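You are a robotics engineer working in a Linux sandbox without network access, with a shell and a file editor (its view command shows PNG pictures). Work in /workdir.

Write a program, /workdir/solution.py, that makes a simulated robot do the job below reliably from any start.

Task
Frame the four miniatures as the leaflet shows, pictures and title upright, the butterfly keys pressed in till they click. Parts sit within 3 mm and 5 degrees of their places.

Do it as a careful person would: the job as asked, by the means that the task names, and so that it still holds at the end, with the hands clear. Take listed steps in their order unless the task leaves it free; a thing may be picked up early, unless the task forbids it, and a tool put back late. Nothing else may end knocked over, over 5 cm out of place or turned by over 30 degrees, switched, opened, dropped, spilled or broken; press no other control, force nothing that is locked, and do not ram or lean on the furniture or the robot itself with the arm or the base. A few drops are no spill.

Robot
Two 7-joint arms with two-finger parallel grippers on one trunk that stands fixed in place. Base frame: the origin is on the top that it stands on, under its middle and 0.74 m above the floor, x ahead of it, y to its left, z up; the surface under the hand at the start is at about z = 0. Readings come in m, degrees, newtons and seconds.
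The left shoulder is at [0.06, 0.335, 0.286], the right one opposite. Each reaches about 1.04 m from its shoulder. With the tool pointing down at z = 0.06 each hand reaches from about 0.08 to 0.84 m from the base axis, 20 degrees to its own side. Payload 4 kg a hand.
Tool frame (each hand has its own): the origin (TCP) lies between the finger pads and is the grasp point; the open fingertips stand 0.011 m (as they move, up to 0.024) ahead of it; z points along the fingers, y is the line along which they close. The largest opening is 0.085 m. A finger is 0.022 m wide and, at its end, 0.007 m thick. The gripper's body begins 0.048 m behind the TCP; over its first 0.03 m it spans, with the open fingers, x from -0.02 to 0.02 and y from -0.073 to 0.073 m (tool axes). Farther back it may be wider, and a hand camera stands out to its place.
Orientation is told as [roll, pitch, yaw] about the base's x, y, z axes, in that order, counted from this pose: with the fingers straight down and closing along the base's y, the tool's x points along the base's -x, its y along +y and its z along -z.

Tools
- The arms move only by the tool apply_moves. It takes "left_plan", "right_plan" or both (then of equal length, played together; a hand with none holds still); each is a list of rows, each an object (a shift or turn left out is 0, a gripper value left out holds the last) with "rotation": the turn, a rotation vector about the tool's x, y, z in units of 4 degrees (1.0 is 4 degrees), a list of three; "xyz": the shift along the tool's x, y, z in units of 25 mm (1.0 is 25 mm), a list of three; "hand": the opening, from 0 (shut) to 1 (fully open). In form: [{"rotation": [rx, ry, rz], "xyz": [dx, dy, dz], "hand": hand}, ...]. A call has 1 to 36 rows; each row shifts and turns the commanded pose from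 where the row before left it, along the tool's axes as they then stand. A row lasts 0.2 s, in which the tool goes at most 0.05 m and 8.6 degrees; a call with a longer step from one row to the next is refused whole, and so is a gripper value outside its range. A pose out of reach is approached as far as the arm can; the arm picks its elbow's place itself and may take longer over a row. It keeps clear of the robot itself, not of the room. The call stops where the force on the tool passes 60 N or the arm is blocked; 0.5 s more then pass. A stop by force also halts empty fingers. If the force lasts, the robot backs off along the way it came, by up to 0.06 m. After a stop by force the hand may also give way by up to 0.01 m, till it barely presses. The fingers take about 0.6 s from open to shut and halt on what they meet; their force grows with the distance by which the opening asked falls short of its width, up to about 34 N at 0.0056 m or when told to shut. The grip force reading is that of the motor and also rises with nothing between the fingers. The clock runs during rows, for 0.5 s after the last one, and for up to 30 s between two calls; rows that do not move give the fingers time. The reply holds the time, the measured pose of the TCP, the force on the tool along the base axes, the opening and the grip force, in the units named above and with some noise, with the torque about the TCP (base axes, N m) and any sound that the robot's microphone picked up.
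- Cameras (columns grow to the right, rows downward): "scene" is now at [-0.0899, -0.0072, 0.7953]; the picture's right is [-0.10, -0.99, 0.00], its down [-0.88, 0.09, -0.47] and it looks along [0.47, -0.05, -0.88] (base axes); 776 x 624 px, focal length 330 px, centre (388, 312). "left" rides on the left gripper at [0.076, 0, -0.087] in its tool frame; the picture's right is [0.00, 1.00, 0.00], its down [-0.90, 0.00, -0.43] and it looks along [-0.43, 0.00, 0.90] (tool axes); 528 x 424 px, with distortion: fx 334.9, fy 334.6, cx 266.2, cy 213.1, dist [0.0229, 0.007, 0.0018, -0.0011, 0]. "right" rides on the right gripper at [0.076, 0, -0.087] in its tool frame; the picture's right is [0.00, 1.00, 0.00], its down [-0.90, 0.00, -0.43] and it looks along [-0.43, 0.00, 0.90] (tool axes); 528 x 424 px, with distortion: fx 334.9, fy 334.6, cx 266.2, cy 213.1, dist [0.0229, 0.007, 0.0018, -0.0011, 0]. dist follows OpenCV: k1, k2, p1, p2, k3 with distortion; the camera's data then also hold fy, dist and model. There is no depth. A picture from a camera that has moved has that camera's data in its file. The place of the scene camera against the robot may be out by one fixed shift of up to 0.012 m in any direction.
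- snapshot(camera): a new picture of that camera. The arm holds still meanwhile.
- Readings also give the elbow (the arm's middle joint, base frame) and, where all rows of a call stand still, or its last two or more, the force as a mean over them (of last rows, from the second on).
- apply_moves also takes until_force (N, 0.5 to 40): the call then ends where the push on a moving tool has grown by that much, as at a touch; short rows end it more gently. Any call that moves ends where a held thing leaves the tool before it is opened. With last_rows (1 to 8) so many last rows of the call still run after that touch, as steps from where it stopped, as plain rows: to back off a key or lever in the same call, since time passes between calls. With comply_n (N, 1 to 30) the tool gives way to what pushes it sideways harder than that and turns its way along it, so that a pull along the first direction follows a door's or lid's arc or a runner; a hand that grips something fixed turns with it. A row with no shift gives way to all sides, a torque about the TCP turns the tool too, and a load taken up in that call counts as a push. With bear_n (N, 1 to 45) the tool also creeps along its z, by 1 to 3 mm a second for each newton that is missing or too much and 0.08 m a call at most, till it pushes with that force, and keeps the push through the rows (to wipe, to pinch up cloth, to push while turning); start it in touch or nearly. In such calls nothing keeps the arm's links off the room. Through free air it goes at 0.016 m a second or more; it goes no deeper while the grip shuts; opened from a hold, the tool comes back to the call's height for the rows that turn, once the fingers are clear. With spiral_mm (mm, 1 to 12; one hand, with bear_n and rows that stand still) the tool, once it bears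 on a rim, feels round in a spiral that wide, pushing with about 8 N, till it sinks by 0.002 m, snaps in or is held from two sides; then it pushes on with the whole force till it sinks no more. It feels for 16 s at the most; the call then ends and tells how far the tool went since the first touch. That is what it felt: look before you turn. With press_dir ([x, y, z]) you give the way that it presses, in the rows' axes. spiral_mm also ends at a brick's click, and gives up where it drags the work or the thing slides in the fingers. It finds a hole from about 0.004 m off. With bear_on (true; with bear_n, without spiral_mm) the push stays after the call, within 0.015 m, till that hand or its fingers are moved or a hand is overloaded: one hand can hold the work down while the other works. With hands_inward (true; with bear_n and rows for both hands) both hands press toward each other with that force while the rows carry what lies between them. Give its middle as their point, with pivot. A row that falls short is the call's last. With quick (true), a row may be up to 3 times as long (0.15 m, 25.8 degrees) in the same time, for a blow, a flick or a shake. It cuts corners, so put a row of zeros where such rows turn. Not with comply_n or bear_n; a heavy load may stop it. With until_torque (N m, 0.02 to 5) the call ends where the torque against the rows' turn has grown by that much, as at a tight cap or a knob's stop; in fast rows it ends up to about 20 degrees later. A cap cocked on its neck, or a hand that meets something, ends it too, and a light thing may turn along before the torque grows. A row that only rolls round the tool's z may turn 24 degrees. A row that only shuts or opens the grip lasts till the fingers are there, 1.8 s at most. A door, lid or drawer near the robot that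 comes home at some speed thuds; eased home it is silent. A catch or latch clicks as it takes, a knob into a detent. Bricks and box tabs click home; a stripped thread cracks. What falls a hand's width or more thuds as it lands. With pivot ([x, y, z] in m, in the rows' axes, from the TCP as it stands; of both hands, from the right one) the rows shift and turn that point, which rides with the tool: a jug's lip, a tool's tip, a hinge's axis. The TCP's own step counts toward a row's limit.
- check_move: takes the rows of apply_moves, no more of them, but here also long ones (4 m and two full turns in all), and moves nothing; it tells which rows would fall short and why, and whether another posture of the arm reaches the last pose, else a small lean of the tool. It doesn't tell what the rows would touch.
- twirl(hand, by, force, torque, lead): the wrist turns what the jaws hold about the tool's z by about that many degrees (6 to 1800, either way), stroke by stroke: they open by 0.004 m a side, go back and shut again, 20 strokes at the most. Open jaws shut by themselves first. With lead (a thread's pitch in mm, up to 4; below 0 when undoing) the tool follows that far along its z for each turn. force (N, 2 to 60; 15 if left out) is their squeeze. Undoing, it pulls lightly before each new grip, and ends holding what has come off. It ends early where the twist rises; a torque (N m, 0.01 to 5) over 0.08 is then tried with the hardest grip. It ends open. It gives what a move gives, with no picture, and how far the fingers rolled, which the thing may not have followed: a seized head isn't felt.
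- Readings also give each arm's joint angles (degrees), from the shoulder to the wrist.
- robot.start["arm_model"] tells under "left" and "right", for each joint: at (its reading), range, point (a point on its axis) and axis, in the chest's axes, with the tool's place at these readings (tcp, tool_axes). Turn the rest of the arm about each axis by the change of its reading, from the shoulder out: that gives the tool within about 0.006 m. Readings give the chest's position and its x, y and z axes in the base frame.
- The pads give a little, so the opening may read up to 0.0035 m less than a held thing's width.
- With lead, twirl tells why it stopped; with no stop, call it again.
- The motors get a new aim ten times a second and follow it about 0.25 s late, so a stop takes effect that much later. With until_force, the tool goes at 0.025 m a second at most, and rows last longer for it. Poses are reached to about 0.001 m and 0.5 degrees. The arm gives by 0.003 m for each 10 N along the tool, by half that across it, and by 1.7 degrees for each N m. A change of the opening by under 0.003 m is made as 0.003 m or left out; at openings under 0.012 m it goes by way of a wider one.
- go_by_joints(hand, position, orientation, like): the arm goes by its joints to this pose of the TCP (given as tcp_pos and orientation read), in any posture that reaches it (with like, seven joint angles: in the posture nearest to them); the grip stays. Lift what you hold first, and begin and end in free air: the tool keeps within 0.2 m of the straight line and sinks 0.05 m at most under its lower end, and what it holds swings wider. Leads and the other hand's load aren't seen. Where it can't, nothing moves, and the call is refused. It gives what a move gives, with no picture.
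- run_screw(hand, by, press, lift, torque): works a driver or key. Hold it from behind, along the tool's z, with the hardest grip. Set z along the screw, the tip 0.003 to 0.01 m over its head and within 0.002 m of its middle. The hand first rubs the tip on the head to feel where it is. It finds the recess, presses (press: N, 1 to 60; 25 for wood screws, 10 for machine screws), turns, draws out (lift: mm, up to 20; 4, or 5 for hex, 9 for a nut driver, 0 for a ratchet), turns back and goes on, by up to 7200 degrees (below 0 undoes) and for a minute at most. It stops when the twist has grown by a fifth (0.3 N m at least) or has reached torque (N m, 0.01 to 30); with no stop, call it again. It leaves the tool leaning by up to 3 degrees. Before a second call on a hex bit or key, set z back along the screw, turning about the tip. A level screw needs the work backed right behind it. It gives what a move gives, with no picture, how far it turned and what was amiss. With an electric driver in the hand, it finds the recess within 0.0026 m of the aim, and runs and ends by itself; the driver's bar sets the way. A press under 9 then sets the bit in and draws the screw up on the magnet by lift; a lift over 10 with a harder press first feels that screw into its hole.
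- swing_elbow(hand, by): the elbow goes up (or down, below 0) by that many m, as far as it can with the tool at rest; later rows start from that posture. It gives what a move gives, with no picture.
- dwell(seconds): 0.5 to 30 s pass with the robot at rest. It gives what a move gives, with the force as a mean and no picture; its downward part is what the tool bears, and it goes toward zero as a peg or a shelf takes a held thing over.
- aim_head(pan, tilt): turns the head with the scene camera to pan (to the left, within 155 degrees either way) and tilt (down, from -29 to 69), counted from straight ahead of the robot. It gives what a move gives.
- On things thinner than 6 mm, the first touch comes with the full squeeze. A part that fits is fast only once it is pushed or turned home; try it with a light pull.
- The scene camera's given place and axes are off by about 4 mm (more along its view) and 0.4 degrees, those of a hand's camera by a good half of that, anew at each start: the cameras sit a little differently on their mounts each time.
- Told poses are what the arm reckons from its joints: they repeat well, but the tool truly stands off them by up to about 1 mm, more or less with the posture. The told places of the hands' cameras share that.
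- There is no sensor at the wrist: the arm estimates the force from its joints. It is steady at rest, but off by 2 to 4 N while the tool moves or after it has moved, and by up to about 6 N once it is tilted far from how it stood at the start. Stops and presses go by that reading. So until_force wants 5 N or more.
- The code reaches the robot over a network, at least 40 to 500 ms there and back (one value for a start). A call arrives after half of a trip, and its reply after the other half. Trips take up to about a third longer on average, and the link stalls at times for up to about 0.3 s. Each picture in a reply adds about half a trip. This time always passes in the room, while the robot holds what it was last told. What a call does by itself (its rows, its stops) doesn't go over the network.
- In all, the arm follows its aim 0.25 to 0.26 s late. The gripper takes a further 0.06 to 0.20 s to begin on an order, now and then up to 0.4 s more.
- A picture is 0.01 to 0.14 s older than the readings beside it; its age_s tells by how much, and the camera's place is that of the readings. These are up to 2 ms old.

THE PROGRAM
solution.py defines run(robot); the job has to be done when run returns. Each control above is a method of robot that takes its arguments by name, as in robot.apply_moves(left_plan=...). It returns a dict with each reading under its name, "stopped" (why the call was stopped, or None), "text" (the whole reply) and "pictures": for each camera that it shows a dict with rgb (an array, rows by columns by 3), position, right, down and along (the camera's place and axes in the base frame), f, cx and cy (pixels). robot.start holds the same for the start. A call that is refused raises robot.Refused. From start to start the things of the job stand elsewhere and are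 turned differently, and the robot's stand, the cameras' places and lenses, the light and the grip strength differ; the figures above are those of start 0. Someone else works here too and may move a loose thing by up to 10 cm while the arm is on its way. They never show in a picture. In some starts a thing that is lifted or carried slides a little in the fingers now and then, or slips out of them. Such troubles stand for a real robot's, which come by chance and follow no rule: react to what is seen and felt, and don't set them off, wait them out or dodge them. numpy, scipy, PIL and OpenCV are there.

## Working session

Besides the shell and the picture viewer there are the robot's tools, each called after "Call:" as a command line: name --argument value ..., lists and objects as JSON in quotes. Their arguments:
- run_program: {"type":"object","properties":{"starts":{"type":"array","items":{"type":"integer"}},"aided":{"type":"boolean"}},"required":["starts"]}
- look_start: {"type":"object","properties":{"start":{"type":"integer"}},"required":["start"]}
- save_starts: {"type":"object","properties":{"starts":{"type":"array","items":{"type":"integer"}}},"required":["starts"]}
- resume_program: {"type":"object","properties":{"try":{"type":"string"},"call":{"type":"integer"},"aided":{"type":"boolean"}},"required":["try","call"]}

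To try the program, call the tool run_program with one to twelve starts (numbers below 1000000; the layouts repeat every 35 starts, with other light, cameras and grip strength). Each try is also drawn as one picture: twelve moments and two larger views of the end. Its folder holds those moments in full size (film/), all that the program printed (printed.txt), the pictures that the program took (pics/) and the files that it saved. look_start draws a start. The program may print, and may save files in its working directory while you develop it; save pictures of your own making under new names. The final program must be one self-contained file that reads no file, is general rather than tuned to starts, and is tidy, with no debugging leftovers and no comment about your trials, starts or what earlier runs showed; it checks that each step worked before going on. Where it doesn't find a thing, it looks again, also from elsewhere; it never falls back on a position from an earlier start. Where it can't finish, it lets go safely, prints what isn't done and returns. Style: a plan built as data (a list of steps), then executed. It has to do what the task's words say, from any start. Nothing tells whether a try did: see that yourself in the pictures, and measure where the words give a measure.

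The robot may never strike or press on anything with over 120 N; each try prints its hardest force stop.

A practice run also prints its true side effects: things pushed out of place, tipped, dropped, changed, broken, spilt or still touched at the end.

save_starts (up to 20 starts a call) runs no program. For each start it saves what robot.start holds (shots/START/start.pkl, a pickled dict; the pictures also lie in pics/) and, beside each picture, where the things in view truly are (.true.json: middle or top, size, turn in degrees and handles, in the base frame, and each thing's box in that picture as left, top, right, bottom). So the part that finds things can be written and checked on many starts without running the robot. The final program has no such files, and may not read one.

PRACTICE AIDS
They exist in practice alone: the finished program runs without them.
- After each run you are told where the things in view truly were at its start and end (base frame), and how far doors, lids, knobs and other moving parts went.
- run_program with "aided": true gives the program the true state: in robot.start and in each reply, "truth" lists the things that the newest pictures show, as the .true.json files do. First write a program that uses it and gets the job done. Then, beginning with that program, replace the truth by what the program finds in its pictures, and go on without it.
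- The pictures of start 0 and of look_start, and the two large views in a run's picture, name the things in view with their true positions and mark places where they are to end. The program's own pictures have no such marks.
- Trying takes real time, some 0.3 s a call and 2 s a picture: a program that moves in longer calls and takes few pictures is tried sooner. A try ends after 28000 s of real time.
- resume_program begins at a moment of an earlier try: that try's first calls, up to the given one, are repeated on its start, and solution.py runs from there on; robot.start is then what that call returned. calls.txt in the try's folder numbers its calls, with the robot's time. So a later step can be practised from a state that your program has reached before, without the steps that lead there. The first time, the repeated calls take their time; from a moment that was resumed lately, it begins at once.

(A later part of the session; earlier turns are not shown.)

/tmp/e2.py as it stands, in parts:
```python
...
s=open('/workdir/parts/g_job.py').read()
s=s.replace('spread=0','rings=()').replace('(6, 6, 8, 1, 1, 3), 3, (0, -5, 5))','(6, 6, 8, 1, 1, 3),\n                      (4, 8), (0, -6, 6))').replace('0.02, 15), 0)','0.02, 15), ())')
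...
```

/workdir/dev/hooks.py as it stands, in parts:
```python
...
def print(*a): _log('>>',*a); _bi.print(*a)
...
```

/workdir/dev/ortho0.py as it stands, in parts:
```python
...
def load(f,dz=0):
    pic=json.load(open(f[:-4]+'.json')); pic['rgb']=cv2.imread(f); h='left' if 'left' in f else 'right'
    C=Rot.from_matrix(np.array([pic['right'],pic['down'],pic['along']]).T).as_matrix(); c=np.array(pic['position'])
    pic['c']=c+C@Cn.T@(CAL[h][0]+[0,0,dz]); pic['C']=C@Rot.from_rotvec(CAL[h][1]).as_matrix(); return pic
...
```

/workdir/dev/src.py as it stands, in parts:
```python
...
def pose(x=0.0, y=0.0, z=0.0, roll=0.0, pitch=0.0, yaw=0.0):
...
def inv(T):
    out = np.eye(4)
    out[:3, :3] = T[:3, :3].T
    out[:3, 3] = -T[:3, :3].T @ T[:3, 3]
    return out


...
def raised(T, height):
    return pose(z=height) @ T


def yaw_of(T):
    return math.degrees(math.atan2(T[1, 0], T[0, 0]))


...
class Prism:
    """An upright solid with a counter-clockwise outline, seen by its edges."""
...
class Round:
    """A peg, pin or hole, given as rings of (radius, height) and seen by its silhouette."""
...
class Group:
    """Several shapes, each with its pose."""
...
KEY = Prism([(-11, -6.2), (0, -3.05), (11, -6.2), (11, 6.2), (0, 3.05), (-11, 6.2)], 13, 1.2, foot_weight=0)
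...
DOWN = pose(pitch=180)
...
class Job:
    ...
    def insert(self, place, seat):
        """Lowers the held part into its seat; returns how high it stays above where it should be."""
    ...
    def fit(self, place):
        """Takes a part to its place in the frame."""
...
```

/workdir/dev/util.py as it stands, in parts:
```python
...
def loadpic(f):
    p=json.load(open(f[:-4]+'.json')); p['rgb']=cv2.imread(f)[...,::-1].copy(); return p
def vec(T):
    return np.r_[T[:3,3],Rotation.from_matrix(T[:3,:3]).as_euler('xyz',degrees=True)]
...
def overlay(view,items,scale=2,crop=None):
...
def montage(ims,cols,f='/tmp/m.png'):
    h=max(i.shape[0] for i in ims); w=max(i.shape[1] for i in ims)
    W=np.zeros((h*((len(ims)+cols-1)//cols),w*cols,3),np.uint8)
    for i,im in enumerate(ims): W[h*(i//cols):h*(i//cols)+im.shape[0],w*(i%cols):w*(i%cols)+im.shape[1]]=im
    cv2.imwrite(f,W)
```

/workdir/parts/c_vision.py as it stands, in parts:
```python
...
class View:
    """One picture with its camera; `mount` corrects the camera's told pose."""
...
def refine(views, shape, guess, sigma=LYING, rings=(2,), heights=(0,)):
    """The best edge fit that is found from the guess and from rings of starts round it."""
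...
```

View /workdir/runs/009_start0/film.png

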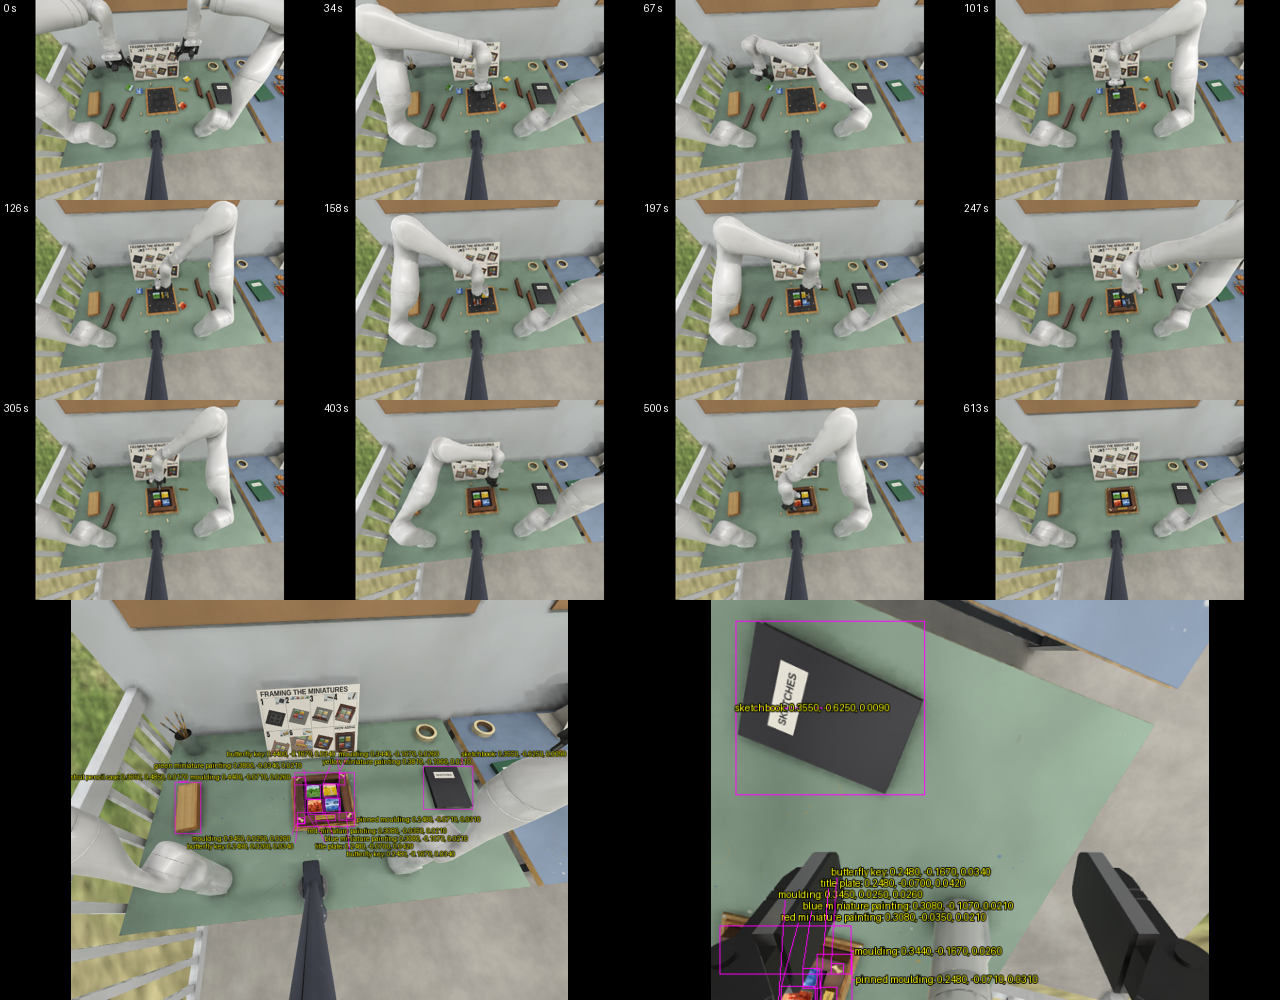

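```bash
cd /workdir && grep -v "^ *fit \(KEY\|PLATE\).*sup 0.[0-4]" runs/009_start0/log.txt | grep -v "^chest\|^head\|^stopped" | cut -c1-210 | head -130
```

```text
1 go_by r  t 357.0 [492.0, -424.0, 280.7] [4.4, 0.1, 144.0] F [-0.4, -0.9, -0.5] w 85.1 0.1 [-10, 21, 0, 86, 4, 75, -28]  
2 go_by r  t 360.6 [193.0, -696.4, 370.5] [-0.1, 0.1, 110.1] F [0.6, 0.9, -1.1] w 85.1 0.0 [-67, 10, 4, 83, -1, 86, 1]  
3 snapshot scene
     fit PLATE [406.58, -270.46, -0.0, -0.0, -0.0, 76.9] d [-0.85, 3.32, -0.0, -0.0, -0.0, -3.1] sup 0.94 seen 1.00
     fit KEY [142.69, -90.53, 0.0, -0.0, 0.0, 5.3] d [0.69, -0.33, 0.0, -0.0, 0.0, 5.3] sup 0.95 seen 1.00
     fit KEY [217.71, 110.24, -0.0, -0.0, -0.0, -2.92] d [-0.29, 0.43, -0.0, -0.0, -0.0, -2.92] sup 0.99 seen 1.00
     fit KEY [75.65, 75.13, 0.0, -0.0, 0.0, 112.12] d [-0.41, 0.64, 0.0, -0.0, 0.0, -7.88] sup 0.98 seen 1.00
     fit KEY [497.18, 16.66, -0.0, 0.0, 0.0, -7.15] d [-0.82, -1.15, -0.0, 0.0, 0.0, -7.15] sup 0.99 seen 1.00
4 go_by l  t 367.5 [486.4, 324.7, 247.3] [-6.0, -2.4, 175.1] F [0.0, 1.6, 0.0] w 84.9 0.1 [5, 21, 0, 92, 6, 69, -2]  
5 go_by l  t 370.7 [142.1, -90.4, 109.4] [0.0, -0.2, 95.3] F [-1.7, -1.2, -1.1] w 84.9 0.1 [56, 35, -34, 105, 26, 47, -18]  
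6 snapshot left
     fit KEY [157.89, -99.84, -0.0, -0.0, 0.0, 5.69] d [0.15, -0.34, -0.0, -0.0, 0.0, -4.31] sup 0.96 seen 1.00
7 apply l  t 372.9 [157.5, -99.7, 60.9] [0.1, -0.2, 95.8] F [0.4, 0.0, -2.1] w 35.2 0.1 [57, 41, -30, 105, 29, 41, -19]  
8 apply l {'until_force': 8.0} t 376.1 [158.1, -99.9, 30.1] [0.1, -0.2, 95.8] F [-0.4, 0.9, -0.3] w 35.2 0.2 [59, 44, -27, 106, 32, 37, -21]  
9 apply l  t 378.1 [158.2, -100.1, 30.4] [0.1, -0.1, 95.8] F [-0.6, 1.0, -0.2] w 22.1 33.5 [59, 44, -27, 106, 32, 37, -21]  
10 apply l  t 379.8 [158.0, -99.2, 90.4] [0.1, -0.1, 95.8] F [-0.3, 0.0, -1.4] w 22.1 33.1 [56, 38, -32, 104, 27, 46, -17]  
11 go_by l  t 382.4 [423.4, -148.6, 91.7] [-0.1, -0.1, 135.0] F [-1.8, -0.3, -0.7] w 22.1 33.1 [41, 54, -25, 67, 22, 64, -22]  
12 snapshot left
     fit KEY [421.79, -149.16, 61.29, -0.03, -0.09, 43.86] d [-1.58, 0.46, -0.0, -0.03, 0.01, -1.14] sup 0.80 seen 0.57
     fit group [440.44, -166.65, 25.21, 0.01, -0.0, -134.95] d [0.64, 0.17, 0.21, 0.01, -0.0, -0.01] sup 0.75 seen 0.48
13 apply l  t 383.8 [441.6, -166.3, 87.6] [0.0, 0.0, 136.2] F [0.5, 0.6, -2.2] w 22.1 33.1 [42, 57, -24, 60, 22, 67, -21]  
14 apply l {'until_force': 8.0} t 386.6 [442.2, -165.6, 61.9] [0.0, 0.0, 136.2] F [-0.3, 1.4, 0.8] w 22.1 33.4 [42, 59, -24, 62, 22, 64, -21]  
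>> top right key height -0.22
15 apply l  t 387.9 [442.3, -165.6, 61.9] [0.0, 0.0, 136.2] F [0.2, 1.0, 0.6] w 26.9 0.0 [42, 59, -24, 62, 22, 64, -21]  
16 apply l  t 389.3 [442.1, -166.1, 97.4] [0.0, 0.0, 136.2] F [-0.2, 0.5, -2.0] w 26.9 0.1 [42, 56, -24, 60, 21, 68, -21]  
17 apply l  t 391.0 [440.5, -166.4, 134.9] [0.0, 0.0, 135.2] F [-1.2, 0.8, -1.2] w 85.1 0.0 [42, 54, -24, 57, 21, 73, -19]  
18 snapshot left
     fit KEY [440.46, -166.35, 27.75, -0.75, 0.44, 46.08] d [0.23, 0.2, -3.96, -0.74, 0.44, 1.03] sup 0.98 seen 1.00
>> top right key off [0.23 0.2  2.54] 0.98
19 apply l  t 393.1 [439.8, -166.1, 82.0] [-0.1, -0.1, 135.3] F [-1.9, 1.1, -0.5] w 0.0 27.3 [43, 57, -23, 61, 21, 66, -20]  
20 apply l  t 394.2 [439.9, -166.2, 82.1] [-0.1, -0.1, 135.3] F [-1.9, 1.2, -0.5] w 0.0 27.2 [43, 57, -23, 61, 21, 66, -20]  
21 apply l {'until_force': 6} t 396.8 [440.9, -167.5, 64.3] [-0.1, -0.1, 135.3] F [-1.2, 2.2, -0.4] w 0.0 24.4 [42, 59, -24, 61, 23, 65, -21] stopped in row 9 (left hand): touch 
>> press 6 2.49 
22 apply l {'until_force': 12} t 398.6 [440.8, -167.6, 63.0] [-0.1, 0.2, 135.3] F [-1.2, 0.9, -0.9] w 0.0 23.4 [42, 58, -24, 62, 23, 64, -21] stopped in row 5 (left hand): touch {'heard': 'snap'}
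>> press 12 1.19 
heard: snap
23 apply l {'until_force': 20} t 400.6 [441.1, -167.4, 62.9] [-0.1, 0.1, 135.3] F [-1.4, 2.0, -0.1] w 0.0 24.2 [42, 58, -24, 62, 23, 64, -21] stopped in row 6 (left hand): touch 
>> press 20 1.09 
24 apply l {'until_force': 30} t 402.6 [440.9, -167.7, 62.5] [-0.1, 0.5, 135.4] F [-5.2, 8.4, 23.9] w 0.0 24.2 [42, 58, -24, 62, 23, 63, -21]  
>> press 30 0.69 
25 apply l {'until_force': 40} t 403.6 [441.0, -167.9, 62.5] [-0.1, 0.6, 135.4] F [-5.0, 8.2, 23.8] w 0.0 24.0 [42, 58, -24, 62, 23, 63, -21]  
>> press 40 0.69 
26 apply l  t 404.9 [439.9, -166.5, 110.6] [-0.3, 0.0, 135.3] F [1.2, 1.3, -2.0] w 85.1 0.0 [42, 55, -24, 59, 21, 70, -20]  
27 snapshot left
28 go_by l  t 410.0 [497.8, 17.2, 111.5] [0.0, 0.2, 82.9] F [-0.1, -0.3, -1.3] w 85.1 0.0 [19, 45, -29, 82, 23, 58, 44]  
29 snapshot left
     fit KEY [515.56, 7.74, 0.0, -0.0, 0.0, 171.71] d [-0.36, -0.15, 0.0, -0.0, 0.0, 1.71] sup 0.95 seen 1.00
     fit KEY [471.99, 43.83, -0.0, 0.0, 0.0, 104.07] d [-1.66, 0.8, -0.0, 0.0, 0.0, -5.93] sup 0.52 seen 1.00
30 apply l  t 411.9 [515.7, 7.6, 60.6] [0.2, -0.2, 81.6] F [-0.4, 1.6, -1.2] w 34.7 0.2 [21, 52, -27, 80, 26, 55, 45]  
31 apply l {'until_force': 8.0} t 415.1 [515.9, 7.9, 29.6] [0.1, -0.2, 81.6] F [-0.4, 1.0, -1.0] w 34.7 0.0 [22, 54, -26, 81, 27, 51, 44]  
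32 apply l  t 417.0 [516.1, 7.8, 30.1] [0.1, -0.2, 81.6] F [-0.3, 0.6, -0.7] w 22.1 33.3 [22, 54, -26, 81, 27, 51, 44]  
33 apply l  t 418.8 [515.5, 8.1, 90.2] [0.1, -0.2, 81.6] F [0.0, 0.5, -2.5] w 22.1 33.7 [21, 49, -28, 78, 24, 58, 46]  
34 go_by l  t 421.4 [458.3, 44.6, 92.2] [0.0, 0.2, 45.3] F [1.1, 0.0, -1.8] w 22.1 33.5 [17, 42, -30, 94, 26, 51, 78]  
35 snapshot left
     fit KEY [457.8, 43.59, 62.08, 0.49, 0.01, 137.87] d [-0.36, 0.72, -0.03, 0.09, 0.03, 2.57] sup 0.73 seen 0.58
     fit group [440.24, 26.56, 24.79, -0.02, -0.08, -44.88] d [-0.12, -0.34, -0.21, -0.02, -0.08, 0.05] sup 0.77 seen 0.49
36 apply l  t 422.8 [440.1, 27.8, 86.6] [0.0, -0.5, 42.5] F [0.8, 1.4, -1.6] w 22.1 33.3 [20, 42, -30, 95, 27, 50, 76]  
37 apply l {'until_force': 8.0} t 425.7 [440.9, 27.8, 67.1] [-0.1, -0.4, 42.6] F [-1.1, 0.6, -0.5] w 22.1 33.4 [21, 44, -29, 96, 28, 47, 75] stopped in row 10 (left hand): touch 
>> top left key height 5.68
38 apply l {'bear_n': 15, 'spiral_mm': 4} t 431.7 [438.7, 25.7, 60.4] [0.2, -0.1, 42.9] F [-0.3, 1.0, 1.1] w 22.1 33.6 [21, 45, -29, 96, 28, 46, 75] stopped in row 3 (left hand): it sank and bears again, or is 
>> e first touch: [-0.0021, -0.0021, -0.0066]
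39 apply l  t 433.1 [438.7, 25.7, 60.2] [0.1, -0.1, 42.9] F [-0.2, 0.6, -0.5] w 26.9 0.1 [21, 45, -29, 96, 28, 46, 75]  
40 apply l  t 434.4 [439.1, 25.6, 95.6] [0.1, -0.1, 42.9] F [-1.4, -0.1, -1.8] w 26.9 0.0 [20, 42, -31, 95, 26, 51, 76]  
41 apply l  t 436.1 [440.5, 26.6, 134.4] [-0.3, 0.3, 45.1] F [-0.9, 0.3, -2.3] w 85.1 0.1 [18, 38, -32, 92, 23, 56, 77]  
42 snapshot left
     fit KEY [438.34, 25.69, 28.48, 0.41, 0.01, 133.46] d [0.74, 1.95, -2.8, 0.39, -0.07, -1.66] sup 0.97 seen 1.00
>> top left key off [0.73 1.95 3.7 ] 0.97
43 apply l  t 438.1 [439.9, 26.6, 81.3] [0.0, 0.0, 45.0] F [0.0, 0.5, -1.3] w 0.0 26.8 [20, 43, -30, 95, 26, 49, 74]  
44 apply l  t 439.3 [440.0, 26.7, 81.4] [0.0, 0.0, 45.0] F [0.0, 0.6, -1.4] w 0.0 27.1 [20, 43, -30, 95, 26, 49, 74]  
45 apply l {'until_force': 6} t 441.8 [441.4, 26.1, 63.9] [0.0, 0.0, 45.0] F [0.6, 0.5, -1.6] w 0.0 27.4 [21, 45, -29, 96, 28, 47, 73] stopped in row 8 (left hand): touch {'heard': 'snap'}
>> press 6 2.51 
heard: snap
46 apply l {'until_force': 12} t 443.4 [440.5, 25.8, 63.2] [0.0, 0.0, 45.0] F [0.4, 0.5, -0.2] w 0.0 24.1 [21, 45, -29, 96, 28, 46, 73] stopped in row 4 (left hand): touch 
>> press 12 1.81 
47 apply l {'until_force': 20} t 445.3 [440.8, 25.8, 63.1] [0.0, 0.0, 45.0] F [0.1, -0.9, 0.1] w 0.0 24.0 [21, 45, -29, 96, 28, 47, 73] stopped in row 5 (left hand): touch 
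>> press 20 1.71 
48 apply l {'until_force': 30} t 447.5 [441.2, 26.0, 63.2] [-0.3, -0.2, 44.9] F [-0.5, 0.6, 1.1] w 0.0 24.0 [21, 45, -28, 96, 28, 46, 73] stopped in row 6 (left hand): touch 
>> press 30 1.81 
49 apply l {'until_force': 40} t 449.4 [441.5, 25.6, 62.5] [-0.5, -0.4, 44.9] F [-6.8, 7.1, 31.9] w 0.0 24.1 [21, 45, -28, 96, 28, 46, 73]  
>> press 40 1.11 
50 apply l  t 450.8 [440.3, 26.9, 111.6] [-0.2, -0.1, 45.2] F [-1.3, -0.3, -3.4] w 85.1 0.2 [19, 40, -31, 94, 25, 53, 75]  
51 snapshot left
52 go_by l  t 454.1 [492.0, 475.4, 249.1] [-2.4, -5.1, 149.0] F [-0.9, 0.2, -0.8] w 85.1 0.1 [-16, 24, -1, 87, 6, 71, 44]  
53 go_by l  t 455.8 [437.2, 561.9, 343.5] [-2.6, -3.5, 174.7] F [0.9, 1.3, -2.7] w 85.1 0.0 [-29, 19, 0, 77, 4, 86, 34]  
54 go_by l  t 457.6 [364.8, 629.3, 317.2] [-2.2, -1.9, -160.0] F [0.5, -0.3, -1.8] w 85.1 0.1 [-43, 17, -1, 84, 3, 80, 22]  
55 go_by l  t 459.8 [193.3, 696.7, 370.2] [0.1, 0.1, -109.8] F [0.0, 1.4, -1.1] w 85.1 0.1 [-68, 10, 3, 83, -1, 86, 1]  
56 go_by r  t 464.2 [472.9, -295.2, 247.8] [6.6, 1.5, 153.6] F [0.3, -0.9, -0.5] w 85.1 0.1 [9, 20, 0, 94, 7, 69, -38]  
57 go_by r  t 467.8 [75.1, 75.2, 110.1] [0.0, 0.3, -158.0] F [-0.6, -0.8, -1.1] w 85.1 0.1 [64, 33, -35, 110, 27, 45, -91]  
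58 snapshot right
     fit KEY [89.2, 68.69, -0.0, -0.0, -0.0, 111.17] d [-0.26, 0.57, -0.0, -0.0, -0.0, 1.17] sup 0.92 seen 1.00
59 apply r  t 470.2 [88.8, 69.0, 60.9] [0.2, 0.1, -158.6] F [-0.1, 0.1, -0.2] w 34.7 0.1 [65, 38, -30, 113, 31, 37, -94]  
60 apply r {'until_force': 8.0} t 473.2 [89.2, 68.9, 29.7] [0.2, 0.0, -158.6] F [-0.1, 0.1, -2.2] w 34.7 0.1 [67, 41, -26, 114, 34, 32, -96]  
61 apply r  t 475.2 [89.2, 68.9, 29.8] [0.2, 0.0, -158.6] F [-0.3, 0.0, -2.1] w 22.1 32.9 [67, 41, -26, 114, 34, 32, -96]  
62 apply r  t 477.0 [88.8, 68.5, 90.1] [0.2, 0.0, -158.6] F [-1.3, -0.5, -2.2] w 22.1 33.2 [63, 34, -32, 112, 27, 41, -90]  
63 go_by r  t 480.2 [230.6, 46.2, 91.2] [0.0, -0.2, 134.9] F [0.1, -1.8, -0.7] w 22.1 33.2 [44, 35, -32, 110, 26, 42, -135]  
64 snapshot right
     fit KEY [230.13, 46.26, 61.42, 0.28, -0.0, 44.99] d [-0.29, 0.2, 0.03, 0.08, -0.0, 0.09] sup 0.88 seen 0.60
     fit group [245.37, 26.93, 24.23, -0.04, -0.02, 44.93] d [-3.24, 0.61, -0.77, -0.04, -0.02, 0.27] sup 0.77 seen 0.45
65 apply r  t 481.7 [246.2, 26.9, 86.5] [0.0, -0.2, 134.9] F [-0.3, 2.1, -0.6] w 22.1 33.3 [40, 35, -31, 112, 27, 40, -133]  
66 apply r {'until_force': 8.0} t 484.6 [245.4, 26.8, 66.8] [0.1, 0.0, 134.9] F [-0.7, 2.0, -0.3] w 22.1 33.0 [42, 37, -29, 113, 28, 37, -134] stopped in row 10 (right hand): touch 
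>> bottom left key height 6.29
67 apply r {'bear_n': 15, 'spiral_mm': 4} t 489.4 [246.9, 25.5, 61.0] [-0.1, 0.0, 134.8] F [-0.8, 0.4, 2.3] w 22.1 33.2 [43, 37, -28, 113, 28, 36, -134] stopped in row 3 (right hand): it sank and bears again, o
>> e first touch: [0.0014, -0.0017, -0.0056]
68 apply r  t 491.3 [246.9, 25.5, 61.0] [-0.1, 0.0, 134.8] F [-1.3, -0.3, 0.9] w 26.9 0.1 [43, 37, -28, 113, 28, 36, -134]  
69 apply r  t 492.7 [246.3, 25.4, 95.6] [-0.1, 0.0, 134.9] F [-0.6, 1.8, -2.2] w 26.9 0.1 [41, 33, -30, 112, 25, 41, -131]  
70 apply r  t 494.4 [244.7, 26.8, 133.3] [-0.2, 0.0, 134.9] F [0.4, -0.1, -1.4] w 85.1 0.1 [39, 29, -33, 109, 21, 47, -128]  
71 snapshot right
     fit KEY [247.22, 26.1, 28.06, -1.71, -0.16, 44.78] d [0.72, -1.89, -2.68, -1.67, -0.14, -0.15] sup 0.98 seen 1.00
>> bottom left key off [ 0.73 -1.89  3.82] 0.98
72 apply r  t 496.5 [244.8, 26.5, 80.4] [0.0, -0.1, 134.9] F [-1.8, 0.8, -0.3] w 0.0 27.5 [42, 35, -30, 112, 27, 39, -133]  
73 apply r  t 497.6 [244.9, 26.5, 80.5] [0.0, 0.0, 134.9] F [-2.0, 0.6, -0.4] w 0.0 27.0 [42, 35, -30, 112, 27, 39, -133]  
74 apply r {'until_force': 6} t 499.9 [245.8, 26.7, 64.9] [0.0, 0.0, 134.9] F [-1.3, -1.9, 1.9] w 0.0 24.0 [43, 37, -28, 113, 28, 37, -134] stopped in row 7 (right hand): touch 
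>> press 6 4.07 
75 apply r {'until_force': 12} t 501.5 [245.8, 26.6, 64.0] [0.1, 0.0, 134.9] F [-0.4, -1.0, 1.0] w 0.0 23.4 [43, 37, -28, 113, 28, 37, -134] stopped in row 4 (right hand): touch {'heard': 'snap'}
>> press 12 3.17 
heard: snap
76 apply r {'until_force': 20} t 503.2 [245.7, 26.9, 64.0] [0.0, 0.0, 134.9] F [-0.6, -1.0, 1.2] w 0.0 23.8 [43, 37, -27, 113, 28, 37, -134] stopped in row 5 (right hand): touch 
>> press 20 3.17 
77 apply r {'until_force': 30} t 505.3 [245.5, 27.2, 63.7] [-0.1, 0.2, 134.8] F [0.0, -0.5, 3.6] w 0.0 24.1 [44, 37, -27, 113, 27, 36, -134] stopped in row 6 (right hand): touch 
>> press 30 2.87 
78 apply r {'until_force': 40} t 507.8 [245.3, 27.4, 63.7] [-0.2, 0.2, 134.9] F [-0.1, -1.9, 4.1] w 0.0 23.1 [44, 37, -26, 113, 27, 36, -133] stopped in row 7 (right hand): touch 
>> press 40 2.87 
79 apply r  t 509.5 [245.6, 27.2, 110.2] [0.1, 0.1, 134.9] F [-1.3, 1.2, -0.8] w 85.1 0.1 [41, 32, -30, 110, 22, 44, -129]  
80 snapshot right
81 go_by r  t 514.5 [476.3, -382.1, 248.6] [3.8, 3.3, 120.3] F [-2.0, 1.0, -1.4] w 85.1 0.1 [-4, 19, 0, 95, 5, 68, -58]  
82 go_by r  t 518.4 [192.7, -696.5, 370.1] [0.2, 0.1, 110.0] F [-0.9, 0.2, -1.6] w 85.1 0.1 [-68, 10, 3, 83, 0, 86, 1]  
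83 go_by l  t 520.7 [340.8, 582.4, 317.1] [-3.3, -2.2, -147.6] F [-0.7, 1.6, -1.5] w 85.1 0.0 [-40, 11, -1, 92, 4, 78, 6]  
84 go_by l  t 522.3 [385.2, 501.8, 290.6] [-5.0, -3.5, -166.8] F [-1.8, 2.6, -1.8] w 85.1 0.0 [-26, 11, -3, 97, 6, 74, 8]  
85 go_by l  t 524.0 [405.2, 414.4, 248.2] [-6.1, -4.9, 173.6] F [-0.7, 0.4, -0.2] w 85.1 0.1 [-8, 12, 0, 104, 8, 67, 11]  
86 go_by l  t 527.2 [217.5, 110.3, 109.8] [0.1, -0.2, 87.2] F [0.3, 1.1, -2.2] w 85.1 0.2 [15, 24, -50, 133, 32, 36, 4]  
```

```bash
cd /workdir && grep -v "^chest\|^head\|^stopped\|^heard" runs/009_start0/log.txt | cut -c1-200 | sed -n '/^86 /,$p' | grep -v "press\|until_force': [1-4][02]" ; cat >> dev/util.py <<'EOF'
def mkshape(spec):
    if isinstance(spec,str): return getattr(S,spec)
    if isinstance(spec,tuple): return Round(*spec[1])
    return Group((mkshape(m),T) for m,T in spec)
class Run:
    """A try's folder: its calls, pictures (by hook call number) and fits."""
    def __init__(s,name):
        s.dir='/workdir/runs/'+name; s.log=pickle.load(open(s.dir+'/log.pkl','rb')); s.fits=pickle.load(open(s.dir+'/fits.pkl','rb'))
        snaps=[(n,kw['camera']) for n,name,kw,r in s.log if name=='snapshot']
        files=sorted(f for f in glob.glob(s.dir+'/pics/*.png') if not os.path.basename(f).startswith('000'))
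        files.sort(key=lambda f:int(os.path.basename(f).split('_')[0]))
        s.file=dict(zip([n for n,c in snaps][::-1],files[::-1]))
    def view(s,fit):
        v=View(loadpic(s.file[fit['n']])); v.pose=fit['cam']; v.free=np.unpackbits(fit['free'])[:v.free.size].reshape(v.free.shape).copy(); return v
    def reading(s,n):
        return [r for m,name,kw,r in s.log if m<=n and isinstance(r,dict) and 'left_tcp_pos' in r][-1]
    def tool(s,n):
        h=[kw['camera'] for m,name,kw,r in s.log if m==n][0]; r=s.reading(n)
        return pose(*(1000*np.array(r[h+'_tcp_pos'])),*r[h+'_orientation'])@DOWN
EOF
cat > /tmp/t7.py <<'EOF'
import sys; sys.path.insert(0,'/workdir/dev')
from util import *
R=Run('009_start0'); ims=[]
for n in sorted({f['n'] for f in R.fits if f['who']=='measure'})[:4]:
    fs=[f for f in R.fits if f['n']==n]; v=R.view(fs[0])
    ims.append(overlay(v,[(mkshape(f['shape']),f['pose'],(0,0,255)) for f in fs],3,((264,190),125)))
montage(ims,2)
EOF
python3 /tmp/t7.py
```

```text
86 go_by l  t 527.2 [217.5, 110.3, 109.8] [0.1, -0.2, 87.2] F [0.3, 1.1, -2.2] w 85.1 0.2 [15, 24, -50, 133, 32, 36, 4]  
87 snapshot left
     fit KEY [233.15, 102.39, 0.0, 0.0, -0.0, -2.44] d [0.44, 0.16, 0.0, 0.0, -0.0, -2.44] sup 0.95 seen 1.00
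     fit KEY [255.0, 25.19, 0.0, 0.0, -0.0, 48.34] d [0.92, 0.39, 0.0, 0.0, -0.0, -1.66] sup 0.60 seen 1.00
     fit KEY [217.38, 48.02, 0.0, -0.0, -0.0, 75.78] d [0.96, -0.36, 0.0, -0.0, -0.0, 5.78] sup 0.37 seen 1.00
88 apply l  t 529.7 [232.9, 103.1, 60.2] [0.0, 0.1, 87.4] F [-1.1, 1.1, -0.7] w 34.7 0.0 [24, 31, -38, 134, 44, 27, -6]  
89 apply l {'until_force': 8.0} t 532.7 [233.3, 102.2, 29.4] [0.0, 0.0, 87.4] F [-0.1, 1.2, 0.5] w 34.7 0.2 [31, 35, -28, 136, 52, 20, -13]  
90 apply l  t 534.8 [233.4, 102.2, 29.7] [0.0, 0.1, 87.4] F [0.2, 1.3, 0.7] w 22.1 32.9 [31, 35, -28, 136, 52, 20, -13]  
91 apply l  t 536.5 [233.1, 102.6, 89.8] [0.0, 0.1, 87.4] F [-0.6, -1.3, -2.6] w 22.1 32.7 [18, 28, -44, 132, 36, 33, 1]  
92 go_by l  t 539.9 [265.8, -148.6, 91.1] [-0.1, -0.1, 45.2] F [-1.9, 0.4, -0.6] w 22.1 33.8 [50, 45, -28, 87, 25, 54, 48]  
93 snapshot left
     fit KEY [265.73, -148.26, 61.42, 0.26, -0.09, -45.22] d [-0.34, -0.09, 0.02, 0.06, 0.0, -0.42] sup 0.88 seen 0.57
     fit group [247.47, -167.09, 25.17, 0.01, 0.0, 135.24] d [-0.21, 0.92, 0.17, 0.01, 0.0, 0.18] sup 0.78 seen 0.49
94 apply l  t 541.3 [248.0, -167.3, 86.3] [-0.1, 0.1, 45.8] F [0.4, 1.0, -1.8] w 22.1 33.1 [53, 47, -28, 85, 25, 54, 46]  
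95 apply l {'until_force': 8.0} t 544.1 [247.8, -166.9, 61.5] [-0.1, 0.1, 45.7] F [0.1, 0.9, -0.8] w 22.1 33.6 [54, 49, -27, 86, 26, 51, 45]  
>> bottom right key height 0.14
96 apply l  t 545.7 [247.6, -167.9, 61.4] [0.0, 0.1, 45.7] F [0.0, 1.8, -1.3] w 26.9 0.1 [54, 49, -27, 86, 26, 51, 45]  
97 apply l  t 547.0 [247.9, -167.9, 96.7] [-0.1, 0.2, 45.7] F [-1.4, -1.2, -2.7] w 26.9 0.1 [53, 46, -28, 85, 24, 56, 46]  
98 apply l  t 548.7 [247.2, -166.9, 134.8] [-0.1, 0.2, 45.2] F [-0.6, 0.5, -3.0] w 85.1 0.2 [52, 43, -30, 83, 23, 60, 48]  
99 snapshot left
     fit KEY [247.25, -167.26, 28.95, 0.14, -0.21, -44.15] d [-0.04, -0.27, -2.72, 0.14, -0.21, 0.61] sup 0.98 seen 1.00
>> bottom right key off [-0.04 -0.27  3.78] 0.98
100 apply l  t 550.3 [247.6, -167.4, 81.1] [0.2, 0.0, 45.2] F [-1.9, 0.8, -1.8] w 0.0 26.0 [53, 47, -28, 85, 25, 54, 46]  
101 apply l  t 551.5 [247.6, -167.2, 81.7] [0.2, 0.0, 45.2] F [-1.9, 1.1, -2.0] w 0.0 26.0 [53, 47, -28, 85, 25, 54, 46]  
102 apply l {'until_force': 6} t 553.8 [248.0, -166.7, 64.3] [0.2, 0.0, 45.2] F [-0.9, 0.4, 0.4] w 0.0 23.7 [54, 49, -27, 86, 26, 52, 46] stopped in row 8 (left hand): touch 
107 apply l  t 563.1 [247.6, -167.3, 110.8] [-0.1, 0.0, 45.4] F [-1.4, -0.1, -3.5] w 85.1 0.0 [53, 45, -29, 84, 24, 57, 47]  
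108 snapshot left
109 go_by l  t 566.8 [406.7, -270.4, 106.2] [0.1, 0.0, 77.1] F [-2.7, 0.4, -1.3] w 85.1 0.1 [55, 67, -20, 32, 19, 83, 37]  
110 snapshot left
     fit PLATE [430.91, -284.33, -0.0, 0.0, 0.0, 76.71] d [0.19, -0.3, -0.0, 0.0, 0.0, -3.29] sup 0.97 seen 1.00
     fit PLATE [284.58, -184.72, 0.0, 0.0, 0.0, 0.03] d [0.0, 0.73, 0.0, 0.0, 0.0, 0.03] sup 0.52 seen 0.62
111 go_by l  t 577.6 [430.5, -284.6, 106.3] [-0.1, 0.0, -103.3] F [-1.6, 0.5, -0.5] w 85.1 0.0 [57, 74, -17, 14, 16, 92, -138]  
112 snapshot left
     fit PLATE [431.4, -283.72, -0.01, 0.0, -0.0, 76.73] d [-0.3, -0.56, -0.01, 0.0, -0.0, -3.27] sup 0.85 seen 1.00
113 apply l  t 579.7 [431.9, -283.5, 53.3] [-0.1, 0.1, -103.3] F [-0.9, -0.7, -1.0] w 31.3 0.0 [56, 76, -16, 21, 16, 84, -139]  
114 apply l {'until_force': 8.0} t 582.5 [431.8, -283.8, 26.8] [-0.1, 0.1, -103.3] F [-1.0, 0.0, -0.5] w 31.3 0.0 [56, 77, -19, 23, 19, 81, -140]  
115 apply l  t 583.9 [431.5, -283.9, 26.5] [-0.1, 0.0, -103.4] F [-1.3, 0.2, -0.6] w 17.9 22.2 [56, 77, -19, 23, 19, 81, -140]  
116 apply l  t 585.6 [431.4, -283.4, 86.7] [-0.1, 0.1, -103.4] F [-0.5, 0.5, -1.2] w 17.9 22.7 [56, 74, -19, 18, 18, 89, -138]  
117 go_by l  t 593.9 [278.0, -34.8, 91.0] [0.0, 0.1, 90.0] F [0.2, -0.3, -1.8] w 17.9 22.4 [36, 37, -34, 107, 29, 44, 4]  
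118 snapshot left
     fit PLATE [277.1, -35.41, 64.39, -0.02, -0.24, -90.14] d [0.42, -0.9, -0.11, -0.02, -0.14, -0.14] sup 0.94 seen 0.57
     fit group [247.83, -70.07, 36.24, 0.02, -0.0, -90.28] d [0.17, -0.44, -0.76, 0.02, -0.0, -0.34] sup 0.87 seen 0.41
119 apply l  t 595.5 [248.1, -69.5, 90.3] [0.0, 0.0, 90.0] F [-0.8, 0.4, -1.6] w 17.9 22.8 [43, 39, -33, 104, 29, 46, 0]  
120 apply l {'until_force': 8.0} t 598.8 [248.3, -69.3, 63.5] [0.0, 0.1, 90.0] F [-1.5, -0.6, 0.2] w 17.9 22.4 [44, 41, -31, 105, 31, 42, -2] stopped in row 12 (left hand): touch 
>> title plate height 0.65
122 apply l  t 602.1 [248.4, -69.4, 62.7] [0.0, 0.1, 90.0] F [-1.3, 0.7, -1.1] w 23.2 0.0 [44, 41, -31, 105, 31, 42, -2]  
123 apply l  t 603.5 [248.4, -69.3, 98.6] [0.0, 0.1, 90.0] F [-0.4, -0.3, -2.5] w 23.2 0.1 [42, 38, -34, 104, 28, 47, 0]  
124 apply l  t 605.3 [247.4, -69.7, 143.1] [-0.1, 0.2, 90.0] F [-2.1, -0.4, -1.9] w 85.1 0.0 [40, 34, -36, 101, 24, 53, 3]  
125 snapshot left
     fit PLATE [247.28, -70.58, 37.5, 0.13, -0.39, -90.16] d [0.52, -0.55, 1.26, 0.11, -0.38, 0.12] sup 0.96 seen 1.00
>> title plate off [ 0.52 -0.55  1.26] 0.96
126 go_by l  t 608.7 [489.1, 371.1, 265.2] [-4.5, -3.0, 171.8] F [-0.2, -0.9, -2.6] w 85.1 0.1 [-2, 20, -1, 90, 5, 72, 9]  
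127 go_by l  t 612.8 [193.3, 696.5, 370.4] [0.2, 0.1, -109.9] F [-1.5, 1.1, -3.2] w 85.1 0.0 [-68, 10, 2, 83, -1, 86, 1]  
```

View /tmp/m.png

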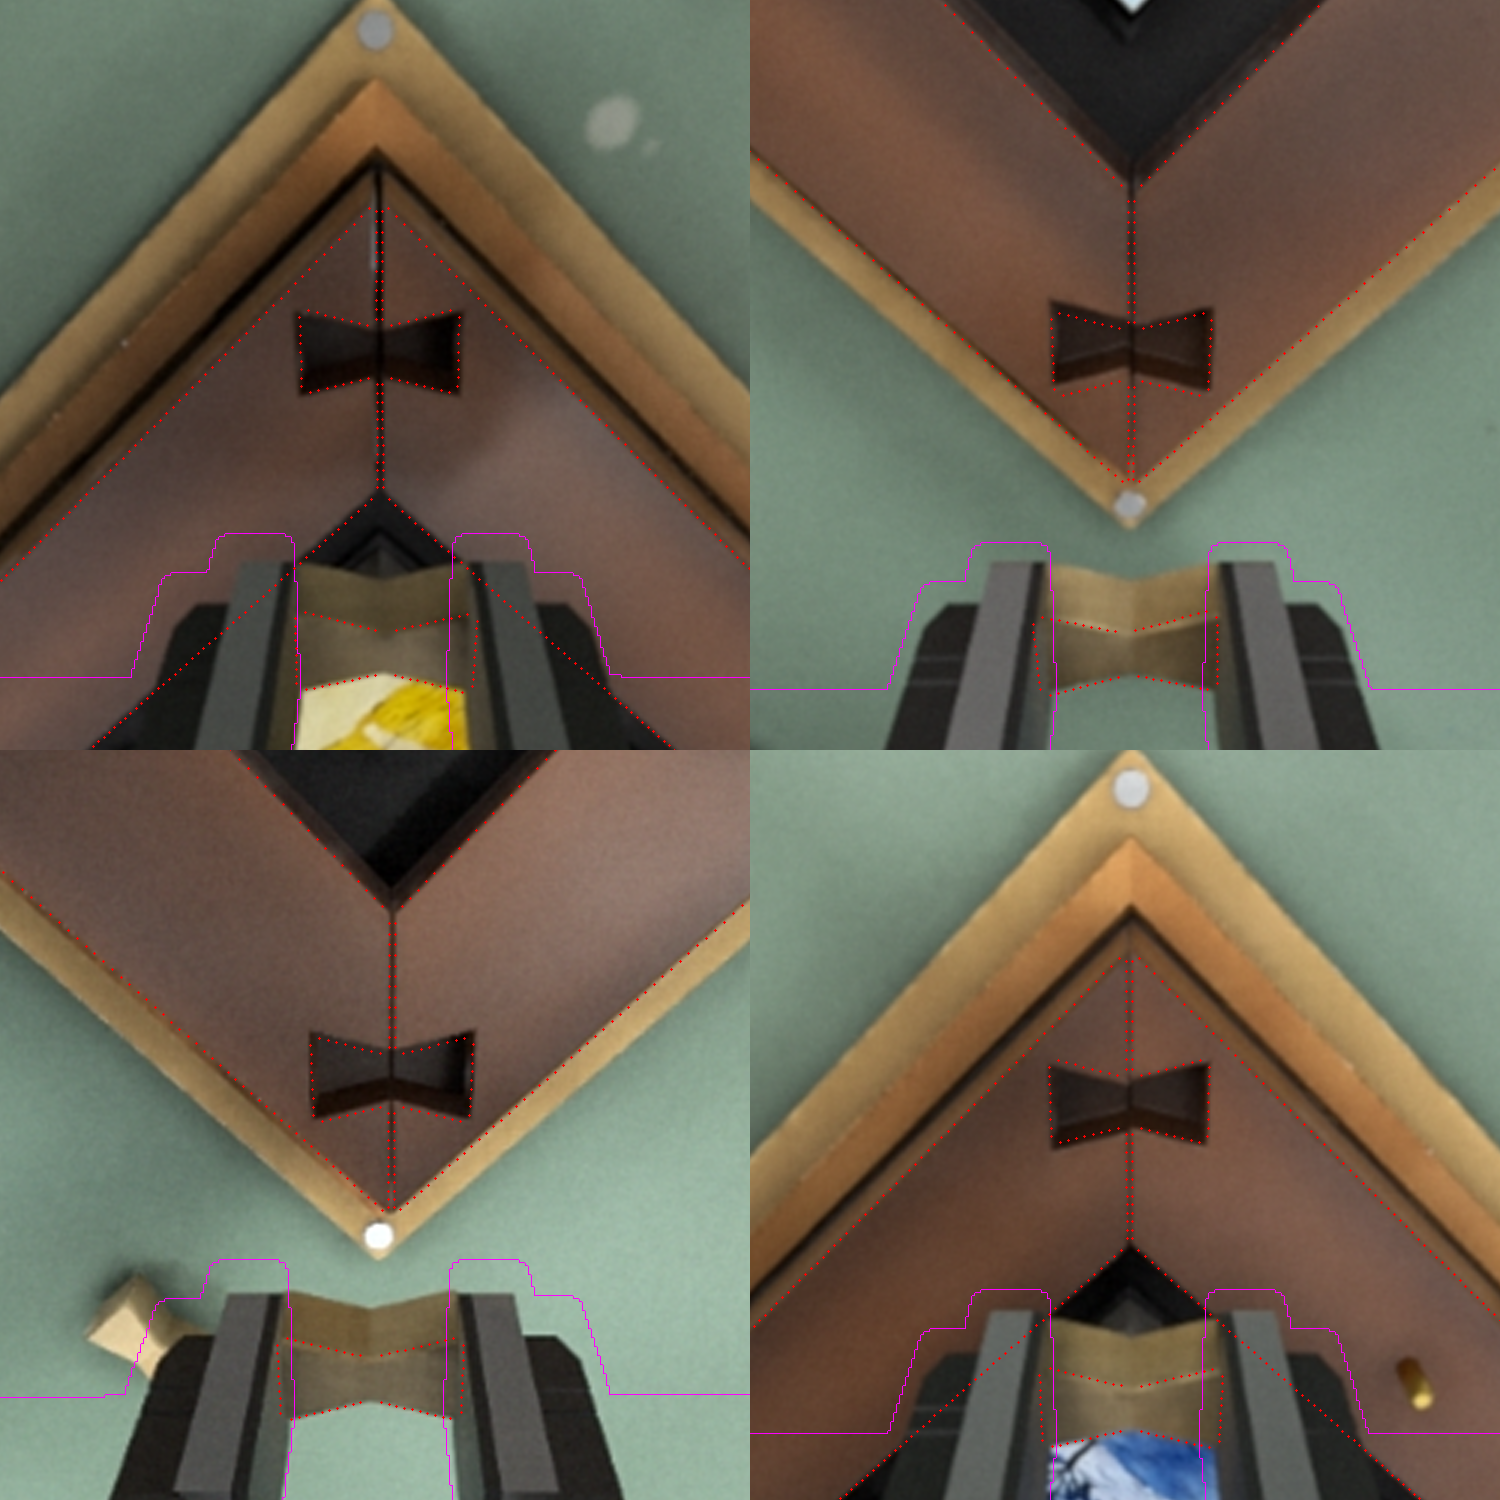

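```bash
cd /workdir && cat > /tmp/t8.py <<'EOF'
import sys; sys.path.insert(0,'/workdir/dev')
from util import *
R=Run('009_start0'); ims=[]
ms=sorted({f['n'] for f in R.fits if f['who']=='measure'})[:4]
after=[f for f in R.fits if f['who']=='fit'][:4]
for (a,b,c) in ((11.5,6.65,3.5),(11.5,6.8,3.6),(11.4,6.7,3.4)):
  REC=Prism([(-a,-b),(0,-c),(a,-b),(a,b),(0,c),(-a,b)],9.5,1.0,foot_weight=0)
  print(a,b,c)
  for n,af in zip(ms,after):
    fs=[f for f in R.fits if f['n']==n]; v=R.view(fs[0])
    g=raised(fs[1]['guess'],2.5)
    s=refine([v],REC,g,(3,3,0.05,0.02,0.02,0.1),(2,4))
    k=refine([v],KEY,fs[0]['guess'],(0.03,2,0.03,0.02,0.02,0.02))
    va=R.view(af); T=af['pose'].copy(); T=pose(T[0,3],T[1,3],28.5,yaw=yaw_of(T))
    t=refine([va],KEY,T,(3,3,0.03,0.02,0.02,5))
    print(n,'recess',vec(s.pose)[[0,1,5]],round(s.support,2),'key after',vec(t.pose)[[0,1,5]],round(t.support,2),'rel',vec(inv(s.pose)@t.pose)[[0,1]],'inhand d',vec(inv(fs[0]['guess'])@k.pose)[:2],round(k.support,2))
EOF
python3 /tmp/t8.py; python3 - <<'EOF'
import sys; sys.path.insert(0,'/workdir/dev')
from util import *
R=Run('009_start0')
print(R.log[22][3]['text'][-420:])
t=[r['truth'] for n,nm,kw,r in R.log if nm=='snapshot'][-1]; print(t if isinstance(t,list) and len(str(t))<900 else str(t)[:900])
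ims=[cv2.imread(R.file[n]) for n in (108,110,112,118,125)]
im=cv2.imread('/workdir/runs/007_start0/pics/016_scene.png')[120:270,270:470]; ims.append(cv2.resize(im,None,fx=2.6,fy=2.6,interpolation=cv2.INTER_CUBIC))
montage(ims,3)
EOF
```

```text
11.5 6.65 3.5
12 recess [ 439.88 -166.53 -134.94] 0.86 key after [ 440.64 -166.39   45.9 ] 0.97 rel [-0.64  0.44] inhand d [-0.    0.11] 0.51
35 recess [439.32  26.03 -44.94] 0.62 key after [438.4   25.75 133.37] 0.97 rel [-0.45 -0.85] inhand d [0.01 1.05] 0.81
64 recess [246.14  26.17  44.67] 0.83 key after [247.06  26.21  44.76] 0.96 rel [ 0.68 -0.62] inhand d [-0.01  0.16] 0.86
93 recess [ 248.29 -166.43  135.08] 0.71 key after [ 247.34 -167.11  -44.08] 0.98 rel [0.19 1.16] inhand d [-0.01 -0.07] 0.85
11.5 6.8 3.6
12 recess [ 439.81 -166.56 -134.93] 0.81 key after [ 440.64 -166.39   45.9 ] 0.97 rel [-0.71  0.46] inhand d [-0.    0.11] 0.51
35 recess [439.25  26.05 -44.95] 0.59 key after [438.4   25.75 133.37] 0.97 rel [-0.39 -0.82] inhand d [0.01 1.05] 0.81
64 recess [246.16  26.14  44.68] 0.88 key after [247.06  26.21  44.76] 0.96 rel [ 0.69 -0.58] inhand d [-0.01  0.16] 0.86
93 recess [ 248.21 -166.53  135.09] 0.73 key after [ 247.34 -167.11  -44.08] 0.98 rel [0.21 1.03] inhand d [-0.01 -0.07] 0.85
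11.4 6.7 3.4
12 recess [ 439.97 -166.46 -134.95] 0.82 key after [ 440.64 -166.39   45.9 ] 0.97 rel [-0.53  0.43] inhand d [-0.    0.11] 0.51
35 recess [439.21  26.13 -44.94] 0.61 key after [438.4   25.75 133.37] 0.97 rel [-0.31 -0.85] inhand d [0.01 1.05] 0.81
64 recess [246.41  26.38  44.66] 0.76 key after [247.06  26.21  44.76] 0.96 rel [ 0.34 -0.58] inhand d [-0.01  0.16] 0.86
93 recess [ 248.18 -166.54  135.09] 0.7 key after [ 247.34 -167.11  -44.08] 0.98 rel [0.2  0.99] inhand d [-0.01 -0.07] 0.85
, 86.3, 1.1]
right_elbow: [0.084, -0.4019, 0.7001]
left joints allow a turn about the tool's z of: [210.0, -190.0]
chest position: [-0.0002, -0.0, 0.2859]
chest axes: [[1.0, 0.0, 0.0], [0.0, 1.0, 0.0], [0.0, 0.0, 1.0]]
head pan, tilt: [-5.9, 62.1]
heard: snap
stopped in row 5 (left hand): the force on the tool changed by as much as was asked; the commanded pose now lies on the row's line, as far along as the tool got
[{'name': 'green miniature painting', 'centre': [0.38, -0.034, 0.021], 'size': [0.056, 0.056, 0.012], 'yaw': -90.0, 'tilt': 0, 'foot_top_z': [0.015, 0.027]}, {'name': 'yellow miniature painting', 'centre': [0.381, -0.106, 0.021], 'size': [0.056, 0.056, 0.012], 'yaw': -90.0, 'tilt': 0, 'foot_top_z': [0.015, 0.027]}, {'name': 'red miniature painting', 'centre': [0.308, -0.035, 0.021], 'size': [0.056, 0.056, 0.012], 'yaw': -90.0, 'tilt': 0, 'foot_top_z': [0.015, 0.027]}, {'name': 'blue miniature painting', 'centre': [0.308, -0.107, 0.021], 'size': [0.056, 0.056, 0.012], 'yaw': -90.0, 'tilt': 0, 'foot_top_z': [0.015, 0.027]}, {'name': 'pinned moulding', 'centre': [0.248, -0.071, 0.031], 'size': [0.224, 0.032, 0.031], 'yaw': -90.0, 'tilt': 0, 'foot_top_z': [0.015, 0.046]}, {'name': 'moulding', 'centre': [0.344, -0.167, 0.026], 'size': [0.224, 0.032, 0.022], 'yaw':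 0.0, 'tilt': 0, 'foot_top_z'
```

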